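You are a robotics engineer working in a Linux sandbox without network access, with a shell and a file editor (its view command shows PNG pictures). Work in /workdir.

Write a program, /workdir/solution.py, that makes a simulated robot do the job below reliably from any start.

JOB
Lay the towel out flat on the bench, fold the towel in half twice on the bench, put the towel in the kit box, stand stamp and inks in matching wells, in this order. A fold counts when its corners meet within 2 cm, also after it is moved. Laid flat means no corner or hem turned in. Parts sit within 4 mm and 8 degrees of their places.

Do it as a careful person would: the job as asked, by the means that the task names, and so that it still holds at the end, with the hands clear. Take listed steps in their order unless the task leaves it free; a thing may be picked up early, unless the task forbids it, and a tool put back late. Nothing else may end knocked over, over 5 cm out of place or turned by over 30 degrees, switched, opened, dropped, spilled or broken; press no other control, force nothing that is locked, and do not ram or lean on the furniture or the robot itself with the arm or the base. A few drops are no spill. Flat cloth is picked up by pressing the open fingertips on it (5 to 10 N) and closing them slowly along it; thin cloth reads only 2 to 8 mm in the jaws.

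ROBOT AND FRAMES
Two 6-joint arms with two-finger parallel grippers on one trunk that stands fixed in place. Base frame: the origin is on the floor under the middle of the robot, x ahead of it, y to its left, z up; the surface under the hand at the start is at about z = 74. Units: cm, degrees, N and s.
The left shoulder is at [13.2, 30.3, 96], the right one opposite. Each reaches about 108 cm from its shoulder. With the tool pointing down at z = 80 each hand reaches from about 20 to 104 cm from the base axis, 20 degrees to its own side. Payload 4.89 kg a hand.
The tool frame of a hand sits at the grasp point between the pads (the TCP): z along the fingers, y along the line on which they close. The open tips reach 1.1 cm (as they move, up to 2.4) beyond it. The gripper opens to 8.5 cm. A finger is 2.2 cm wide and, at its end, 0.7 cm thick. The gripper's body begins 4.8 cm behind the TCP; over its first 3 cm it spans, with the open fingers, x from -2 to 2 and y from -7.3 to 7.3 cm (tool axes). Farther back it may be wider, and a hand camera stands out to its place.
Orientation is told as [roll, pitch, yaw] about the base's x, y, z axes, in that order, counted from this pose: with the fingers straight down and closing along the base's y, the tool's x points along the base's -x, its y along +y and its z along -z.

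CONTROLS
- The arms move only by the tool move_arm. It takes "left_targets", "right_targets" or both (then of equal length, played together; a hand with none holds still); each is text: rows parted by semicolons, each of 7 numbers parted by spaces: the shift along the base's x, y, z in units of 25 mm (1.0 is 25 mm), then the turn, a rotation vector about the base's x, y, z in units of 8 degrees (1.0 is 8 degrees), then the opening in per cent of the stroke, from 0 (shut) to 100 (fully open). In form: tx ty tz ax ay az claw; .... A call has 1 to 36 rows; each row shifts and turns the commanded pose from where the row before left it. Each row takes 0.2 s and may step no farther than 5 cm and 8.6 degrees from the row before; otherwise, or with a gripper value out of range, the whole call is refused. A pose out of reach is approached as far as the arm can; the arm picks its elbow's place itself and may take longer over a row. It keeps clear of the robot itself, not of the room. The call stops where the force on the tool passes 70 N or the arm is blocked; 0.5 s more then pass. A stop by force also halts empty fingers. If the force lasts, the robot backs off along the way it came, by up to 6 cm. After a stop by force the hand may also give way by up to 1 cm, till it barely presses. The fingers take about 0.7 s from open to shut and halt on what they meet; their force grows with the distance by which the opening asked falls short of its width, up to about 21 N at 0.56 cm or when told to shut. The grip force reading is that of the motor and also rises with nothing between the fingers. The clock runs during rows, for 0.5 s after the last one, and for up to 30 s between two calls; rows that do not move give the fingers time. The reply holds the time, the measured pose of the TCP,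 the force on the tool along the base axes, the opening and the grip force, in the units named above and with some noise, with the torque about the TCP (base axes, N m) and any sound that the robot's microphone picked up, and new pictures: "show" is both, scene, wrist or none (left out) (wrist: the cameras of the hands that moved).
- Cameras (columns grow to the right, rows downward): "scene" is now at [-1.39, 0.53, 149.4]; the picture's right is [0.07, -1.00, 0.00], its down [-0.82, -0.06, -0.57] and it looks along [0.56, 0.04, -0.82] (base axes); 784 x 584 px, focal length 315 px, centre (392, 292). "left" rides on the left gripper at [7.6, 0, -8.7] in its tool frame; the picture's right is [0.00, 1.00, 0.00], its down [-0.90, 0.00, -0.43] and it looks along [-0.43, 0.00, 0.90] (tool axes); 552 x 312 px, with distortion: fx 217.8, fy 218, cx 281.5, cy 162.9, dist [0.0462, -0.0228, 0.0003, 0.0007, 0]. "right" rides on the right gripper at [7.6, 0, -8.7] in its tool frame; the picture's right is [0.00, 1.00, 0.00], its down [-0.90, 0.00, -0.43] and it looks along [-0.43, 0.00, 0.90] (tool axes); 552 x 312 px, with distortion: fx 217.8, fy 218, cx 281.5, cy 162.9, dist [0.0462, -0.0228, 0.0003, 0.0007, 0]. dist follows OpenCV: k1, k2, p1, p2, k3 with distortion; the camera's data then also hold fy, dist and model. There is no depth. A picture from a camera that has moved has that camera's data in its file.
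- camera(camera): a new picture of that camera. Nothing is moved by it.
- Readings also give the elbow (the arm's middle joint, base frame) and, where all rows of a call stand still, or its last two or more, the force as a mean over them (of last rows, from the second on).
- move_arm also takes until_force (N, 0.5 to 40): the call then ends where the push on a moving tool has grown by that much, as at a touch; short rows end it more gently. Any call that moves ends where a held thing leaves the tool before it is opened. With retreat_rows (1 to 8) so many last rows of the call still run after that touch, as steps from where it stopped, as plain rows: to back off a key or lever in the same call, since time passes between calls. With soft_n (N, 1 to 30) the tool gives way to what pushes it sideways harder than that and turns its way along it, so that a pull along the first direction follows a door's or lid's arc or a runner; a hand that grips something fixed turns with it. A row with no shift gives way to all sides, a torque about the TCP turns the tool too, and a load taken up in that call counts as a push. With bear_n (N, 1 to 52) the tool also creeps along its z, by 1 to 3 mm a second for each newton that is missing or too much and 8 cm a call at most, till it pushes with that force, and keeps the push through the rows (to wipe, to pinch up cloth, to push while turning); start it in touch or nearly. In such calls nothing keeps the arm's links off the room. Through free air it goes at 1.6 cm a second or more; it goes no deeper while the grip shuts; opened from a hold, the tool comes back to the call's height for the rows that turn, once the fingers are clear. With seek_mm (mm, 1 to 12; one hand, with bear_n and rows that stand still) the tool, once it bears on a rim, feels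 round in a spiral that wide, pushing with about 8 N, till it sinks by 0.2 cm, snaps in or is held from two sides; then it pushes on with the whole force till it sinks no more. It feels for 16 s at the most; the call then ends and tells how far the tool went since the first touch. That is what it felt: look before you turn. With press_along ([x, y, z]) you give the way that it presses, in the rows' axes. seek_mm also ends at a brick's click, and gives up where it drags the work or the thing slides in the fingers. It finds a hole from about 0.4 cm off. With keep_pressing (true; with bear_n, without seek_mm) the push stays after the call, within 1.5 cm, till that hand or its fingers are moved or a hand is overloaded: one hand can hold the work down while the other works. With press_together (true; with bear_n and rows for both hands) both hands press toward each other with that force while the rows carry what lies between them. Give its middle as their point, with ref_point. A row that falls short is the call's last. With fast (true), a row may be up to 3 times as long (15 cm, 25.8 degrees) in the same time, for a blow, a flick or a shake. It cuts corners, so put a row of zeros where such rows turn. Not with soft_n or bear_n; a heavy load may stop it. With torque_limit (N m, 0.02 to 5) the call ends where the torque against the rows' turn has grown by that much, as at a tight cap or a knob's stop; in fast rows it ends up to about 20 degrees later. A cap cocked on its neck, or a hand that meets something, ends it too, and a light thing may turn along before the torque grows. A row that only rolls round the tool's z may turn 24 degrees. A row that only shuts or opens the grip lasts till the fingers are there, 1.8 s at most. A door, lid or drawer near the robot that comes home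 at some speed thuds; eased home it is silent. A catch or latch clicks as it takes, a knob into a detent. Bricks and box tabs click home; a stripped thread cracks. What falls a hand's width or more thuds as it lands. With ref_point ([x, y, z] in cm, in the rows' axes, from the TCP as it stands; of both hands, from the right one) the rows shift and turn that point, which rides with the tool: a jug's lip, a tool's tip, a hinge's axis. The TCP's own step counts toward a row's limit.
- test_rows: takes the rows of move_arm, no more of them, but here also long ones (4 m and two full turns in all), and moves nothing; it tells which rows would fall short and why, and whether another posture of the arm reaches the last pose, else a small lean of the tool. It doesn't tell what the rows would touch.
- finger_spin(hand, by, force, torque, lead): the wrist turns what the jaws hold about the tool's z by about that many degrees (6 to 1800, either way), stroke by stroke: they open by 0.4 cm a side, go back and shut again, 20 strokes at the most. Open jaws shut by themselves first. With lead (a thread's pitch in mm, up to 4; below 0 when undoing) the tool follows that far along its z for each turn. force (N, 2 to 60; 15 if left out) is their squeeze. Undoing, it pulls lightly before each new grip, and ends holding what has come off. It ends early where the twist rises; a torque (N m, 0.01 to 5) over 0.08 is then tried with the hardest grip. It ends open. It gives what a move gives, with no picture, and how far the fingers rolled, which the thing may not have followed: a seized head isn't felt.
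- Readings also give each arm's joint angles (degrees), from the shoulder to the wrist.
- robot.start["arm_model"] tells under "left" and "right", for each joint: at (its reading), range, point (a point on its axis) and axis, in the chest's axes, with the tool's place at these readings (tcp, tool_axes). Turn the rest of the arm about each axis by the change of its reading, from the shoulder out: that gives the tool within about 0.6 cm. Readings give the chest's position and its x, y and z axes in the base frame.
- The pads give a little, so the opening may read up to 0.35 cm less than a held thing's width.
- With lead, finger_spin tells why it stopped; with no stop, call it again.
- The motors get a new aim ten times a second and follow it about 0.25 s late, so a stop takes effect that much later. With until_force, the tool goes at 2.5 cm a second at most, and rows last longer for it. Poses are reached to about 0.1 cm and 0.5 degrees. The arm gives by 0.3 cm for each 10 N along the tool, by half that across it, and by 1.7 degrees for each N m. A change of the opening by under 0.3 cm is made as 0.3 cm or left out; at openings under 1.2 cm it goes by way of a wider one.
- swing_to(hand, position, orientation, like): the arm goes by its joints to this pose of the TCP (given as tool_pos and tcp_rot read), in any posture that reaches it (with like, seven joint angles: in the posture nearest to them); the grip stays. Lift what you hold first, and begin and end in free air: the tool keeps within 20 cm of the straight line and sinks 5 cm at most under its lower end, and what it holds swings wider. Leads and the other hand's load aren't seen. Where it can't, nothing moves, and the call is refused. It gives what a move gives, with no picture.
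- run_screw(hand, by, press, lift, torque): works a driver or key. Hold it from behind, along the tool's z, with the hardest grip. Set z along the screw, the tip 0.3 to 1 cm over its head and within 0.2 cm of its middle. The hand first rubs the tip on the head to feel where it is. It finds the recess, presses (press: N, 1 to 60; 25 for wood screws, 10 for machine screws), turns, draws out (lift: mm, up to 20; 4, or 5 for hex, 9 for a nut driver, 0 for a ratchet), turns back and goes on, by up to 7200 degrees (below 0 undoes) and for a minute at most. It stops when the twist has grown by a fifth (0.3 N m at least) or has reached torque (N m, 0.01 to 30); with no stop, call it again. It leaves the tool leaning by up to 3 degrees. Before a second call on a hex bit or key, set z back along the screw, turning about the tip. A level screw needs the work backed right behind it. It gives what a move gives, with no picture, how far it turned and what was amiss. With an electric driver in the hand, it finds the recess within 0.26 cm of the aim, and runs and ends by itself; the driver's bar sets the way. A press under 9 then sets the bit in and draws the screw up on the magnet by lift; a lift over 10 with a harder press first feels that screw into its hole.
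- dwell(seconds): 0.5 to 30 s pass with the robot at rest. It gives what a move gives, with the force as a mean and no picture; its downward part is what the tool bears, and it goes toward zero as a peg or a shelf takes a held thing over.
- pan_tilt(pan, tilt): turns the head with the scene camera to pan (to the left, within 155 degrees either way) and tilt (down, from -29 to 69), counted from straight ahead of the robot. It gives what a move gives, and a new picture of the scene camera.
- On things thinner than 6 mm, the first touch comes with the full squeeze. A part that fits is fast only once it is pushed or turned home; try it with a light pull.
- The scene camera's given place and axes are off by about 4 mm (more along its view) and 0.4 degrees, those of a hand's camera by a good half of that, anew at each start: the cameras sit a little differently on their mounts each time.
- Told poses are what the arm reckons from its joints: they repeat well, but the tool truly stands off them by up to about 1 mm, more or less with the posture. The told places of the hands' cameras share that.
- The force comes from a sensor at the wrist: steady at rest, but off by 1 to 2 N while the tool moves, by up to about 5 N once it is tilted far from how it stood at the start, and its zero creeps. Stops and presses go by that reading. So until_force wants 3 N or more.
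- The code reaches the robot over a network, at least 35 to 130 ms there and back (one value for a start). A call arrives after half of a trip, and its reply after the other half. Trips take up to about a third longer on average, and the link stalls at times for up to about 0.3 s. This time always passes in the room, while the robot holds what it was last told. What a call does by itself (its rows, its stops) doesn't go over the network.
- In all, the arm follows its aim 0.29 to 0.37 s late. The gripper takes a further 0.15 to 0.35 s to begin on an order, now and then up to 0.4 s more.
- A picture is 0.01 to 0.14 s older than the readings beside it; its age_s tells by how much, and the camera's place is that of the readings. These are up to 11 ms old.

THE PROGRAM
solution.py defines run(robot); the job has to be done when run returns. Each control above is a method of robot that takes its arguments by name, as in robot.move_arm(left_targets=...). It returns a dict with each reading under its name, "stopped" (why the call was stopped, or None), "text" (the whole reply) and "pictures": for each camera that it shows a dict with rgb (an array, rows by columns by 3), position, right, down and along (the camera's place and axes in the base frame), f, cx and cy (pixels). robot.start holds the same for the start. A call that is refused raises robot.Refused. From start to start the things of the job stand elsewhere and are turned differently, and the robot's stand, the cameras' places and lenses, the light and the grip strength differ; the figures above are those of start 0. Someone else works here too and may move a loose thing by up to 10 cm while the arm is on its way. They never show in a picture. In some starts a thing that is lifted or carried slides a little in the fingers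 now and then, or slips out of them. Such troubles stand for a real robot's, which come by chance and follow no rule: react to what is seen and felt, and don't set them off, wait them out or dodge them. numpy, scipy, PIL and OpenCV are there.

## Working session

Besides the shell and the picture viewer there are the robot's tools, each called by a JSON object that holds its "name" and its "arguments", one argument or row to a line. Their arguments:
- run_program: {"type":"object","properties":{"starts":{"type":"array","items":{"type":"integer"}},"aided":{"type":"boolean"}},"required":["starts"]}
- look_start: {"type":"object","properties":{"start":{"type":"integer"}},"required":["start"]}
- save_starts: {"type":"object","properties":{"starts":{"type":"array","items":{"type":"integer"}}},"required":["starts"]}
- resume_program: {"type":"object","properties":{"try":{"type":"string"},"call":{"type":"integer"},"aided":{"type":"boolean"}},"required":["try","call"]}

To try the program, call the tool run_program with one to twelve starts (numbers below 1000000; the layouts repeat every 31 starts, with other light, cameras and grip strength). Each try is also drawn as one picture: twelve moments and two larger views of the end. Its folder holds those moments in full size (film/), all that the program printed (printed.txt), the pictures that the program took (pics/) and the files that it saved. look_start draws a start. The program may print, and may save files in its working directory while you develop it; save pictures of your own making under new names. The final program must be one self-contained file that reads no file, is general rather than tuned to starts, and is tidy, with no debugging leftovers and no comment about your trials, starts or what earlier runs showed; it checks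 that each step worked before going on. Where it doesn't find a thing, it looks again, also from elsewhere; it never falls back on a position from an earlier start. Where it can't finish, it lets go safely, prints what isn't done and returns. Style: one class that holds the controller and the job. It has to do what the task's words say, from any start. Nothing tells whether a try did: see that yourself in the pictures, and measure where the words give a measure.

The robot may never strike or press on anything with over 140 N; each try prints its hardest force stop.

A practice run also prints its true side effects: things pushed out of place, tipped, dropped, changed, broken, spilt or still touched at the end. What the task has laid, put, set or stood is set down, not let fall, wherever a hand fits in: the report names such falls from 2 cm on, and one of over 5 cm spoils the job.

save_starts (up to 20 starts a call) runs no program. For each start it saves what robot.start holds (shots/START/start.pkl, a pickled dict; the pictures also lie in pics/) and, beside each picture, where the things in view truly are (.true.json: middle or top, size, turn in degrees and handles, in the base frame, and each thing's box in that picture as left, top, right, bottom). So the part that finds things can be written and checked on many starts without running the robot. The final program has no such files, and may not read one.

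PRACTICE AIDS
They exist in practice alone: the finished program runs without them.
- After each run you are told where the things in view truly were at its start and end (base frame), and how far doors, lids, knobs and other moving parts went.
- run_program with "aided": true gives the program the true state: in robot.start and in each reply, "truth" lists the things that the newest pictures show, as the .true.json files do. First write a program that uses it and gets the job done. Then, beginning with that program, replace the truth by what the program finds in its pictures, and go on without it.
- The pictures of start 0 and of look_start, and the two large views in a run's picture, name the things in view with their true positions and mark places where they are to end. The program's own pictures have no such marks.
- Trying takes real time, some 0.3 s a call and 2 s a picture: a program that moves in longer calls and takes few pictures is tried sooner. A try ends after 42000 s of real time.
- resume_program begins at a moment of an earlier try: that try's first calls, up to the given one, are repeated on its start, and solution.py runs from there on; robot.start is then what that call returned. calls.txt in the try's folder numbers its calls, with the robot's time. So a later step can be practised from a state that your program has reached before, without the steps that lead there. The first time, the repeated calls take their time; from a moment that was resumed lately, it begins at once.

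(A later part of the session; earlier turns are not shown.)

```bash
cd /workdir && python3 - <<'E'
import sys; sys.path.insert(0,'dev')
from ed import *
sub('30_survey.py',"np.gradient(self.warmth(rgb), axis=0)[:, valid.all(axis=0)]","np.gradient(rgb @ [1, 0, -1], axis=0)[:, valid.all(axis=0)]")
sub('/workdir/dev/off.py',"41.8-b[0])]","41.8-b[0]),(np.array([0,-1.]),79.8-b[1])]")
E
cat src/*.py > dev/core.py; python3 tmp/br.py; echo; bash tmp/fk.sh "25 16 11 29 12" "22 18 17 0 5"
```

```text
100 -42.6; 104 -42.6; 106 -42.3; 108 -42.8; 109 -42.2; 111 -42.8; 115 -42.6; 120 -42.3; 122 -42.6; 94 -42.6; 95 -42.2; 97 -42.6; 125 -42.3; 131 -42.6; 133 -42.6; 137 -42.3; 151 -42.6; 156 -42.6; 164 -42.8; 182 -42.6; 187 -42.8; 213 -42.9; 218 -42.6; 244 -42.3; 
25 [65,10] 149 24 2.9 | brink[58,8,0] c3.2 s10 11s [0,0][30,30] | brink[65,2,0] c1.7 s11 9s [-7,7][30,30] | wall[66,-31,0] c0.5 s11 2s [-7,0][10,20] 
16 [87,7] 153 53 1.1 | swing[72,4,-180] c16.3 s-10 42s [0,0][-30,-30] | brink[55,-12,0] c14.3 s11 6s [0,21][20,10] | wall[56,29,0] c2.6 s11 2s [-7,0][30,20]
11 [77,5] 148 56 3.1 | swing[63,6,-180] c6.4 s-10 43s [0,0][-30,-30] | wall[78,-1,0] c3.4 s11 8s [-14,7][30,20] | wall[46,-1,0] c0.8 s11 2s [-7,0][30,20]
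29 [71,-6] 154 44 2.6 | brink[63,-4,0] c2.6 s10 14s [0,0][30,30] | wall[64,-10,90] c7.7 s11 21s [-7,14][30,30] | down[57,-46,-180] c9.8 s11 6s [7,-14][20,20]
12 [76,25] 151 46 3.2 | swing[66,0,-180] c7.4 s-10 35s [0,0][-30,-30] | wall[78,19,0] c4.4 s11 7s [-14,7][30,0] | wall[46,19,0] c1.0 s11 2s [-7,0][30,20]
22 [90,-1] 146 47 0.5 | swing[74,8,-180] c22.2 s-10 29s [0,0][-10,10] | brink[60,-23,0] c19.5 s11 14s [0,21][20,10] | wall[61,19,0] c2.4 s11 1s [0,7][30,20]
18 [87,4] 149 49 1.8 | swing[74,-12,-165] c25.9 s-10 40s [0,0][-10,-10] | swing[40,-26,-165] c14.8 s11 5s [28,0][20,0] | wall[42,24,-180] c2.7 s11 1s [0,-7][0,30]
17 [86,29] 144 15 2.1 | brink[78,26,0] c8.2 s10 6s [0,0][30,10] | brink[85,14,0] c7.6 s-11 4s [14,-7][-20,0] | wall[85,-11,0] c0.8 s11 2s [-7,0][0,10]
0 [83,1] 144 64 2.2 | swing[69,2,-180] c13.7 s-10 54s [0,0][-30,-30] | wall[83,24,0] c8.5 s11 6s [-7,14][20,0] | wall[51,24,0] c0.6 s11 2s [0,7][30,20]
5 [79,15] 142 21 2.9 | brink[73,15,0] c2.6 s10 11s [0,0][30,30] | brink[80,4,0] c3.1 s11 6s [-7,7][20,20] | wall[80,-26,0] c1.2 s11 2s [-7,0][-10,20]
```

```bash
cd /workdir && python3 - <<'E'
import sys; sys.path.insert(0,'dev')
from ed import *
sub('30_survey.py',"        return out, distances[ndimage.gaussian_filter1d(steps, 1.5).argmin()] if steps.any() else rough\n","        edge = distances[ndimage.gaussian_filter1d(steps, 1.5).argmin()]\n        return out, edge - 0.8 if steps.any() else rough\n")
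s=open('dev/z.py').read()
s=s[:s.index("def _ruck")]+'''def _layers(j,poses,way):
    a,b=sorted(HANDS,key=lambda h:poses[h][:2]@j.leftward(way))
    def ga(*hs): j.pinch_ridge({h:poses[h] for h in hs},way)
    exec(VARS[j.var][0],dict(globals(),**locals()))
    j.go({h:[j.shifted(poses[h],z=79)] for h in HANDS},step=1.); j.picture(b); j.picture(a); log('>> LIFTED',j.n,b,j.width(b),j.width(a))
Dev.pinch_layers=_layers
Dev.limit=760
FLAT_BY=450
'''
open('dev/z.py','w').write(s)
E
echo "VARS=[('ga(b); ga(a)',''),('ga(a,b)','')]" > dev/v.py && dev/build.sh dev/harness.py dev/gaps.py dev/z.py dev/v.py
```

```text
(no output)
```

{"name": "run_program", "arguments": {
  "starts": [200,201,202,204,208,215,217,220,222,223,224,226],
  "aided": true
}}

```text
start 200: the program ran to its end; ended at 500 s after 237 calls; force stops 0; side effects: none; picture: runs/140_start200/film.png
truly, at the start (base frame, cm): towel middle [55.7, 69.1, 76.7], its own corners [[54.9, 82.6, 74.1], [62.0, 69.2, 74.1], [40.8, 66.3, 74.1], [59.1, 78.5, 77.3]], 16% lying open; bench top [62.3, 10.5, 74.0], turned -90.0 degrees; kit box top [38.8, 18.8, 74.5], turned -90.0 degrees; dot stamp middle [41.2, -7.9, 77.6], turned -168.0 degrees; red ink pot middle [47.6, -6.4, 76.9], turned -78.0 degrees; yellow ink pot middle [34.8, -9.3, 76.9], turned -78.0 degrees; green ink pot middle [28.3, -10.7, 76.9], turned -78.0 degrees; blue ink pot middle [54.1, -5.0, 76.9], turned -78.0 degrees; kit box middle [38.8, 15.5, 75.8], turned -90.0 degrees; ink tray middle [41.2, -7.9, 74.5], turned -78.0 degrees
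truly, at the end (base frame, cm): towel middle [73.4, -20.2, 76.0], its own corners [[67.5, -15.6, 74.5], [69.9, -20.4, 80.7], [77.0, -23.1, 75.0], [75.0, -12.8, 74.1]], 16% lying open; bench top [62.3, 10.5, 74.0], turned -90.0 degrees; kit box top [38.8, 18.8, 74.5], turned -90.0 degrees; dot stamp middle [41.2, -7.9, 77.6], turned -168.0 degrees; red ink pot middle [47.6, -6.4, 76.9], turned -78.0 degrees; yellow ink pot middle [34.8, -9.3, 76.9], turned -78.0 degrees; green ink pot middle [28.3, -10.7, 76.9], turned -78.0 degrees; blue ink pot middle [54.1, -5.0, 76.9], turned -78.0 degrees; yellow t-shirt middle [57.0, -47.5, 76.2], its own corners (two of the hem, then the upper outer ends) [[51.9, -49.8, 74.3], [57.4, -46.9, 74.2], [60.2, -53.7, 74.1], [52.6, -36.0, 74.1]], the middle of its top edge [61.5, -44.0, 74.2], 22% lying open; ink tray middle [41.2, -7.9, 74.5], turned -78.0 degrees

start 201: the program ran to its end; ended at 450 s after 196 calls; force stops 0; side effects: none; picture: runs/140_start201/film.png
truly, at the start (base frame, cm): towel middle [83.3, 38.6, 76.4], its own corners [[79.1, 51.1, 74.1], [89.6, 38.6, 74.1], [69.8, 28.1, 74.1], [82.5, 49.4, 75.8]], 16% lying open; bench top [97.3, -24.5, 74.0], turned -90.0 degrees; kit box top [73.8, -16.2, 74.5], turned -90.0 degrees; dot stamp middle [74.3, -44.2, 77.6], turned -176.0 degrees; red ink pot middle [80.9, -43.7, 76.9], turned -86.0 degrees; yellow ink pot middle [67.7, -44.6, 76.9], turned -86.0 degrees; green ink pot middle [61.1, -45.1, 76.9], turned -86.0 degrees; blue ink pot middle [87.5, -43.2, 76.9], turned -86.0 degrees; ink tray middle [74.3, -44.2, 74.5], turned -86.0 degrees; kit box middle [73.8, -19.5, 75.8], turned -90.0 degrees
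truly, at the end (base frame, cm): towel middle [68.7, 11.5, 74.6], its own corners [[54.9, 9.3, 74.1], [54.6, 9.7, 74.1], [58.8, 1.0, 74.1], [58.0, 2.4, 74.1]], 30% lying open; bench top [97.3, -24.5, 74.0], turned -90.0 degrees; kit box top [73.8, -16.2, 74.5], turned -90.0 degrees; blue ink pot middle [87.5, -43.2, 76.9], turned -86.0 degrees; kit box middle [73.8, -19.5, 75.8], turned -90.0 degrees; ink tray middle [74.3, -44.2, 74.5], turned -86.0 degrees

start 202: the program ran to its end; ended at 454 s after 216 calls; force stops 0; side effects: none; picture: runs/140_start202/film.png
truly, at the start (base frame, cm): towel middle [68.4, 85.1, 77.0], its own corners [[62.0, 96.3, 74.1], [74.4, 87.3, 74.1], [59.4, 74.8, 74.1], [69.8, 95.5, 79.1]], 14% lying open; bench top [72.3, 20.5, 74.0], turned -90.0 degrees; kit box top [48.8, 28.8, 74.5], turned -90.0 degrees; dot stamp middle [53.6, 0.7, 77.6], turned 176.0 degrees; red ink pot middle [60.2, 0.2, 76.9], turned -94.0 degrees; yellow ink pot middle [47.0, 1.2, 76.9], turned -94.0 degrees; green ink pot middle [40.4, 1.6, 76.9], turned -94.0 degrees; blue ink pot middle [66.8, -0.2, 76.9], turned -94.0 degrees; ink tray middle [53.6, 0.7, 74.5], turned -94.0 degrees; kit box middle [48.8, 25.5, 75.8], turned -90.0 degrees
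truly, at the end (base frame, cm): towel middle [88.1, 3.7, 74.1], its own corners [[71.9, 26.3, 75.7], [70.6, -19.2, 74.1], [105.0, -20.2, 74.1], [104.2, 25.2, 74.1]], 100% lying open; bench top [72.3, 20.5, 74.0], turned -90.0 degrees; kit box top [48.8, 28.8, 74.5], turned -90.0 degrees; dot stamp middle [53.6, 0.7, 77.6], turned 176.0 degrees; red ink pot middle [60.2, 0.2, 76.9], turned -94.0 degrees; yellow ink pot middle [47.0, 1.2, 76.9], turned -94.0 degrees; green ink pot middle [40.4, 1.6, 76.9], turned -94.0 degrees; blue ink pot middle [66.8, -0.2, 76.9], turned -94.0 degrees

start 204: the program ran to its end; ended at 490 s after 210 calls; force stops 0; side effects: none; picture: runs/140_start204/film.png
truly, at the start (base frame, cm): towel middle [58.1, 75.1, 76.6], its own corners [[51.2, 87.0, 74.1], [63.4, 77.6, 74.1], [46.7, 65.7, 74.1], [54.4, 84.2, 78.3]], 18% lying open; bench top [72.3, 15.5, 74.0], turned -90.0 degrees; kit box top [48.8, 23.8, 74.5], turned -90.0 degrees; dot stamp middle [51.6, -2.9, 77.6], turned -175.0 degrees; red ink pot middle [58.2, -2.4, 76.9], turned -85.0 degrees; yellow ink pot middle [46.3, -4.6, 76.9], turned -68.0 degrees; green ink pot middle [38.4, -4.0, 76.9], turned -85.0 degrees; blue ink pot middle [64.7, -1.9, 76.9], turned -85.0 degrees; ink tray middle [51.6, -2.9, 74.5], turned -85.0 degrees; kit box middle [48.8, 20.5, 75.8], turned -90.0 degrees
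truly, at the end (base frame, cm): towel middle [59.1, -21.0, 74.4], its own corners [[68.5, -10.5, 74.7], [65.8, -10.3, 74.8], [68.9, -11.0, 74.4], [69.1, -10.6, 74.6]], 26% lying open; dot stamp middle [51.6, -2.9, 77.6], turned -175.0 degrees; red ink pot middle [58.2, -2.4, 76.9], turned -85.0 degrees; yellow ink pot middle [46.3, -4.6, 76.9], turned -68.0 degrees; green ink pot middle [38.4, -4.0, 76.9], turned -85.0 degrees; blue ink pot middle [64.7, -1.9, 76.9], turned -85.0 degrees; yellow t-shirt middle [67.0, -42.5, 76.2], its own corners (two of the hem, then the upper outer ends) [[61.9, -44.8, 74.3], [67.4, -41.9, 74.2], [70.2, -48.7, 74.1], [62.6, -31.0, 74.1]], the middle of its top edge [71.5, -39.0, 74.2], 22% lying open; ink tray middle [51.6, -2.9, 74.5], turned -85.0 degrees

start 208: the program ran to its end; ended at 473 s after 191 calls; force stops 0; side effects: none; picture: runs/140_start208/film.png
truly, at the start (base frame, cm): towel middle [74.1, 66.5, 76.9], its own corners [[65.5, 76.5, 74.1], [79.3, 69.9, 74.2], [66.8, 53.8, 74.1], [70.6, 76.8, 79.0]], 16% lying open; bench top [77.3, 10.5, 74.0], turned -90.0 degrees; kit box top [53.8, 18.8, 74.5], turned -90.0 degrees; dot stamp middle [54.7, -8.7, 77.6], turned 175.0 degrees; red ink pot middle [61.3, -9.2, 76.9], turned -95.0 degrees; yellow ink pot middle [48.2, -8.1, 76.9], turned -95.0 degrees; green ink pot middle [41.6, -7.6, 76.9], turned -95.0 degrees; blue ink pot middle [66.9, -8.7, 76.9], turned -12.0 degrees; ink tray middle [54.7, -8.7, 74.5], turned -95.0 degrees; kit box middle [53.8, 15.5, 75.8], turned -90.0 degrees
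truly, at the end (base frame, cm): towel middle [48.8, -25.8, 74.5], its own corners [[33.8, -24.7, 74.1], [34.7, -30.3, 74.1], [38.3, -16.9, 74.1], [37.7, -15.6, 74.7]], 32% lying open; bench top [77.3, 10.5, 74.0], turned -90.0 degrees; dot stamp middle [54.7, -8.7, 77.6], turned 175.0 degrees; red ink pot middle [61.3, -9.2, 76.9], turned -95.0 degrees; yellow ink pot middle [48.2, -8.1, 76.9], turned -95.0 degrees; green ink pot middle [41.6, -7.6, 76.9], turned -95.0 degrees; blue ink pot middle [66.9, -8.7, 76.9], turned -12.0 degrees; yellow t-shirt middle [72.0, -47.5, 76.2], its own corners (two of the hem, then the upper outer ends) [[66.9, -49.8, 74.3], [72.4, -46.9, 74.2], [75.2, -53.7, 74.1], [67.6, -36.0, 74.1]], the middle of its top edge [76.5, -44.0, 74.2], 22% lying open; ink tray middle [54.7, -8.7, 74.5], turned -95.0 degrees

start 215: the program ran to its end; ended at 357 s after 156 calls; force stops 0; side effects: none; picture: runs/140_start215/film.png
truly, at the start (base frame, cm): towel middle [75.5, 8.5, 76.5], its own corners [[66.1, 18.9, 74.1], [80.6, 13.0, 74.1], [66.6, -3.4, 74.1], [73.0, 19.3, 76.6]], 18% lying open; bench top [87.3, -54.5, 74.0], turned -90.0 degrees; kit box top [63.8, -46.2, 74.5], turned -90.0 degrees; dot stamp middle [68.6, -71.1, 77.6], turned -175.0 degrees; red ink pot middle [76.4, -71.1, 76.9], turned -84.0 degrees; yellow ink pot middle [62.0, -71.6, 76.9], turned -85.0 degrees; green ink pot middle [55.4, -72.2, 76.9], turned -85.0 degrees; blue ink pot middle [81.7, -70.1, 76.9], turned -85.0 degrees; kit box middle [63.8, -49.5, 75.8], turned -90.0 degrees; ink tray middle [68.6, -71.1, 74.5], turned -85.0 degrees
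truly, at the end (base frame, cm): towel middle [59.7, -1.4, 74.4], its own corners [[49.8, 8.5, 74.3], [48.6, 6.7, 74.3], [46.4, 4.1, 74.1], [49.7, 7.9, 74.5]], 28% lying open; kit box top [63.8, -46.2, 74.5], turned -90.0 degrees; green ink pot middle [55.4, -72.2, 76.9], turned -85.0 degrees; kit box middle [63.8, -49.5, 75.8], turned -90.0 degrees

start 217: the program ran to its end; ended at 220 s after 85 calls; force stops 0; side effects: towel is still touched; picture: runs/140_start217/film.png
truly, at the start (base frame, cm): towel middle [58.6, 82.1, 76.2], its own corners [[53.9, 94.4, 74.1], [63.9, 83.2, 74.1], [48.6, 74.0, 74.4], [61.6, 92.4, 74.1]], 18% lying open; bench top [67.3, 15.5, 74.0], turned -90.0 degrees; kit box top [43.8, 23.8, 74.5], turned -90.0 degrees; dot stamp middle [47.8, -0.6, 77.6], turned -175.0 degrees; red ink pot middle [54.4, -0.1, 76.9], turned -85.0 degrees; yellow ink pot middle [41.2, -1.1, 76.9], turned -85.0 degrees; green ink pot middle [34.6, -1.6, 76.9], turned -85.0 degrees; blue ink pot middle [60.9, 0.5, 76.9], turned -85.0 degrees; ink tray middle [47.8, -0.6, 74.5], turned -85.0 degrees; kit box middle [43.8, 20.5, 75.8], turned -90.0 degrees
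truly, at the end (base frame, cm): towel middle [84.5, 2.1, 74.4], its own corners [[100.6, 25.3, 74.3], [98.8, -22.2, 74.6], [68.2, -20.9, 74.1], [70.1, 26.6, 74.1]], 90% lying open; bench top [67.3, 15.5, 74.0], turned -90.0 degrees; kit box top [43.8, 23.8, 74.5], turned -90.0 degrees; dot stamp middle [47.8, -0.6, 77.6], turned -175.0 degrees; red ink pot middle [54.4, -0.1, 76.9], turned -85.0 degrees; yellow ink pot middle [41.2, -1.1, 76.9], turned -85.0 degrees; green ink pot middle [34.6, -1.6, 76.9], turned -85.0 degrees; blue ink pot middle [60.9, 0.5, 76.9], turned -85.0 degrees; yellow t-shirt middle [62.0, -42.5, 76.2], its own corners (two of the hem, then the upper outer ends) [[56.9, -44.8, 74.3], [62.4, -41.9, 74.2], [65.2, -48.7, 74.1], [57.6, -31.0, 74.1]], the middle of its top edge [66.5, -39.0, 74.2], 22% lying open; ink tray middle [47.8, -0.6, 74.5], turned -85.0 degrees; kit box middle [43.8, 20.5, 75.8], turned -90.0 degrees

start 220: the program ran to its end; ended at 392 s after 165 calls; force stops 0; side effects: none; picture: runs/140_start220/film.png
truly, at the start (base frame, cm): towel middle [79.0, 38.4, 76.7], its own corners [[74.9, 51.4, 74.1], [85.2, 40.2, 74.1], [67.4, 31.9, 74.1], [78.8, 51.9, 77.3]], 17% lying open; bench top [82.3, -19.5, 74.0], turned -90.0 degrees; kit box top [58.8, -11.2, 74.5], turned -90.0 degrees; dot stamp middle [59.2, -36.7, 77.8], turned 178.0 degrees; red ink pot middle [67.3, -35.8, 76.9], turned -55.0 degrees; yellow ink pot middle [53.2, -38.3, 76.9], turned -82.0 degrees; green ink pot middle [46.7, -39.2, 76.9], turned -82.0 degrees; blue ink pot middle [72.8, -35.6, 76.9], turned -82.0 degrees; ink tray middle [59.8, -37.4, 74.5], turned -82.0 degrees; kit box middle [58.8, -14.5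, 75.8], turned -90.0 degrees
truly, at the end (base frame, cm): towel middle [59.5, -12.7, 74.9], its own corners [[48.4, -4.6, 74.8], [48.1, -4.9, 74.7], [48.1, -5.1, 74.6], [48.5, -4.5, 76.1]], 26% lying open; bench top [82.3, -19.5, 74.0], turned -90.0 degrees; kit box top [58.8, -11.2, 74.5], turned -90.0 degrees; dot stamp middle [59.2, -36.7, 77.8], turned 178.0 degrees; red ink pot middle [67.3, -35.8, 76.9], turned -55.0 degrees; yellow ink pot middle [53.2, -38.3, 76.9], turned -82.0 degrees; green ink pot middle [46.7, -39.2, 76.9], turned -82.0 degrees; blue ink pot middle [72.8, -35.6, 76.9], turned -82.0 degrees; kit box middle [58.8, -14.5, 75.8], turned -90.0 degrees; ink tray middle [59.8, -37.4, 74.5], turned -82.0 degrees

start 222: the program ran to its end; ended at 458 s after 204 calls; force stops 0; side effects: none; picture: runs/140_start222/film.png
truly, at the start (base frame, cm): towel middle [82.5, 28.4, 76.5], its own corners [[81.6, 41.9, 74.1], [87.7, 27.5, 74.1], [71.2, 27.6, 74.1], [88.0, 37.8, 74.1]], 20% lying open; bench top [97.3, -34.5, 74.0], turned -90.0 degrees; kit box top [73.8, -26.2, 74.5], turned -90.0 degrees; dot stamp middle [73.4, -54.0, 77.6], turned 179.0 degrees; red ink pot middle [78.7, -53.9, 76.9], turned -12.0 degrees; yellow ink pot middle [66.8, -53.9, 76.9], turned -91.0 degrees; green ink pot middle [60.2, -53.7, 76.9], turned -91.0 degrees; blue ink pot middle [86.6, -54.3, 76.9], turned -91.0 degrees; ink tray middle [73.4, -54.0, 74.5], turned -91.0 degrees; kit box middle [73.8, -29.5, 75.8], turned -90.0 degrees
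truly, at the end (base frame, cm): towel middle [82.5, 16.1, 74.1], its own corners [[63.0, -6.0, 74.1], [67.2, 40.4, 75.0], [101.6, 38.8, 74.1], [97.0, -8.2, 74.1]], 98% lying open; bench top [97.3, -34.5, 74.0], turned -90.0 degrees; kit box top [73.8, -26.2, 74.5], turned -90.0 degrees; kit box middle [73.8, -29.5, 75.8], turned -90.0 degrees

start 223: the program ran to its end; ended at 458 s after 190 calls; force stops 0; side effects: none; picture: runs/140_start223/film.png
truly, at the start (base frame, cm): towel middle [79.7, 32.9, 76.8], its own corners [[80.4, 46.1, 74.1], [85.2, 31.4, 74.1], [64.9, 29.6, 74.1], [82.0, 40.7, 78.9]], 17% lying open; bench top [87.3, -24.5, 74.0], turned -90.0 degrees; kit box top [63.8, -16.2, 74.5], turned -90.0 degrees; dot stamp middle [67.1, -43.4, 77.6], turned -81.0 degrees; red ink pot middle [74.3, -41.4, 76.9], turned -80.0 degrees; yellow ink pot middle [61.3, -43.8, 76.9], turned -80.0 degrees; green ink pot middle [54.8, -45.0, 76.9], turned -80.0 degrees; blue ink pot middle [80.8, -40.2, 76.9], turned -80.0 degrees; ink tray middle [67.8, -42.6, 74.5], turned -80.0 degrees; kit box middle [63.8, -19.5, 75.8], turned -90.0 degrees
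truly, at the end (base frame, cm): towel middle [58.8, 7.1, 74.5], its own corners [[45.0, 10.7, 74.1], [44.1, 6.4, 73.7], [48.0, 15.7, 74.1], [48.2, 16.7, 74.9]], 31% lying open; bench top [87.3, -24.5, 74.0], turned -90.0 degrees; kit box top [63.8, -16.2, 74.5], turned -90.0 degrees; dot stamp middle [67.1, -43.4, 77.6], turned -81.0 degrees; red ink pot middle [74.3, -41.4, 76.9], turned -80.0 degrees; yellow ink pot middle [61.3, -43.8, 76.9], turned -80.0 degrees; green ink pot middle [54.8, -45.0, 76.9], turned -80.0 degrees; blue ink pot middle [80.8, -40.2, 76.9], turned -80.0 degrees; kit box middle [63.8, -19.5, 75.8], turned -90.0 degrees; ink tray middle [67.8, -42.6, 74.5], turned -80.0 degrees

start 224: the program ran to its end; ended at 514 s after 212 calls; force stops 0; side effects: none; picture: runs/140_start224/film.png
truly, at the start (base frame, cm): towel middle [60.6, 33.3, 76.6], its own corners [[58.7, 46.6, 74.1], [66.7, 32.7, 74.1], [50.8, 26.0, 74.1], [65.0, 42.6, 76.1]], 16% lying open; bench top [77.3, -24.5, 74.0], turned -90.0 degrees; kit box top [53.8, -16.2, 74.5], turned -90.0 degrees; dot stamp middle [56.8, -43.5, 77.6], turned -176.0 degrees; red ink pot middle [63.4, -43.1, 76.9], turned -86.0 degrees; yellow ink pot middle [50.2, -44.0, 76.9], turned -86.0 degrees; green ink pot middle [43.7, -44.5, 76.9], turned -86.0 degrees; blue ink pot middle [70.0, -42.6, 76.9], turned -86.0 degrees; ink tray middle [56.8, -43.5, 74.5], turned -86.0 degrees; kit box middle [53.8, -19.5, 75.8], turned -90.0 degrees
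truly, at the end (base frame, cm): towel middle [49.1, 7.4, 74.5], its own corners [[36.5, 10.7, 74.1], [33.6, 4.6, 73.1], [38.1, 17.8, 74.1], [39.5, 16.7, 74.1]], 31% lying open; bench top [77.3, -24.5, 74.0], turned -90.0 degrees; kit box top [53.8, -16.2, 74.5], turned -90.0 degrees; dot stamp middle [56.8, -43.5, 77.6], turned -176.0 degrees; red ink pot middle [63.4, -43.1, 76.9], turned -86.0 degrees; yellow ink pot middle [50.2, -44.0, 76.9], turned -86.0 degrees; green ink pot middle [43.7, -44.5, 76.9], turned -86.0 degrees; blue ink pot middle [70.0, -42.6, 76.9], turned -86.0 degrees; kit box middle [53.8, -19.5, 75.8], turned -90.0 degrees; ink tray middle [56.8, -43.5, 74.5], turned -86.0 degrees

start 226: the program ran to its end; ended at 463 s after 224 calls; force stops 0; side effects: none; picture: runs/140_start226/film.png
truly, at the start (base frame, cm): towel middle [85.5, 32.2, 76.3], its own corners [[83.5, 45.6, 74.1], [91.1, 31.8, 74.1], [71.7, 26.9, 74.1], [89.0, 45.1, 74.7]], 20% lying open; bench top [92.3, -29.5, 74.0], turned -90.0 degrees; kit box top [68.8, -21.2, 74.5], turned -90.0 degrees; dot stamp middle [72.2, -46.4, 77.6], turned -174.0 degrees; red ink pot middle [78.7, -45.6, 76.9], turned -84.0 degrees; yellow ink pot middle [65.6, -47.1, 76.9], turned -84.0 degrees; green ink pot middle [59.1, -47.8, 76.9], turned -84.0 degrees; blue ink pot middle [85.3, -44.9, 76.9], turned -84.0 degrees; kit box middle [68.8, -24.5, 75.8], turned -90.0 degrees; ink tray middle [72.2, -46.4, 74.5], turned -84.0 degrees
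truly, at the end (base frame, cm): towel middle [76.1, 18.9, 74.1], its own corners [[58.9, -4.6, 74.5], [59.1, 41.8, 74.9], [93.1, 42.8, 74.1], [92.6, -4.5, 74.1]], 99% lying open; bench top [92.3, -29.5, 74.0], turned -90.0 degrees; kit box top [68.8, -21.2, 74.5], turned -90.0 degrees; dot stamp middle [72.2, -46.4, 77.6], turned -174.0 degrees; red ink pot middle [78.7, -45.6, 76.9], turned -84.0 degrees; yellow ink pot middle [65.6, -47.1, 76.9], turned -84.0 degrees; green ink pot middle [59.1, -47.8, 76.9], turned -84.0 degrees; blue ink pot middle [85.3, -44.9, 76.9], turned -84.0 degrees; kit box middle [68.8, -24.5, 75.8], turned -90.0 degrees
```

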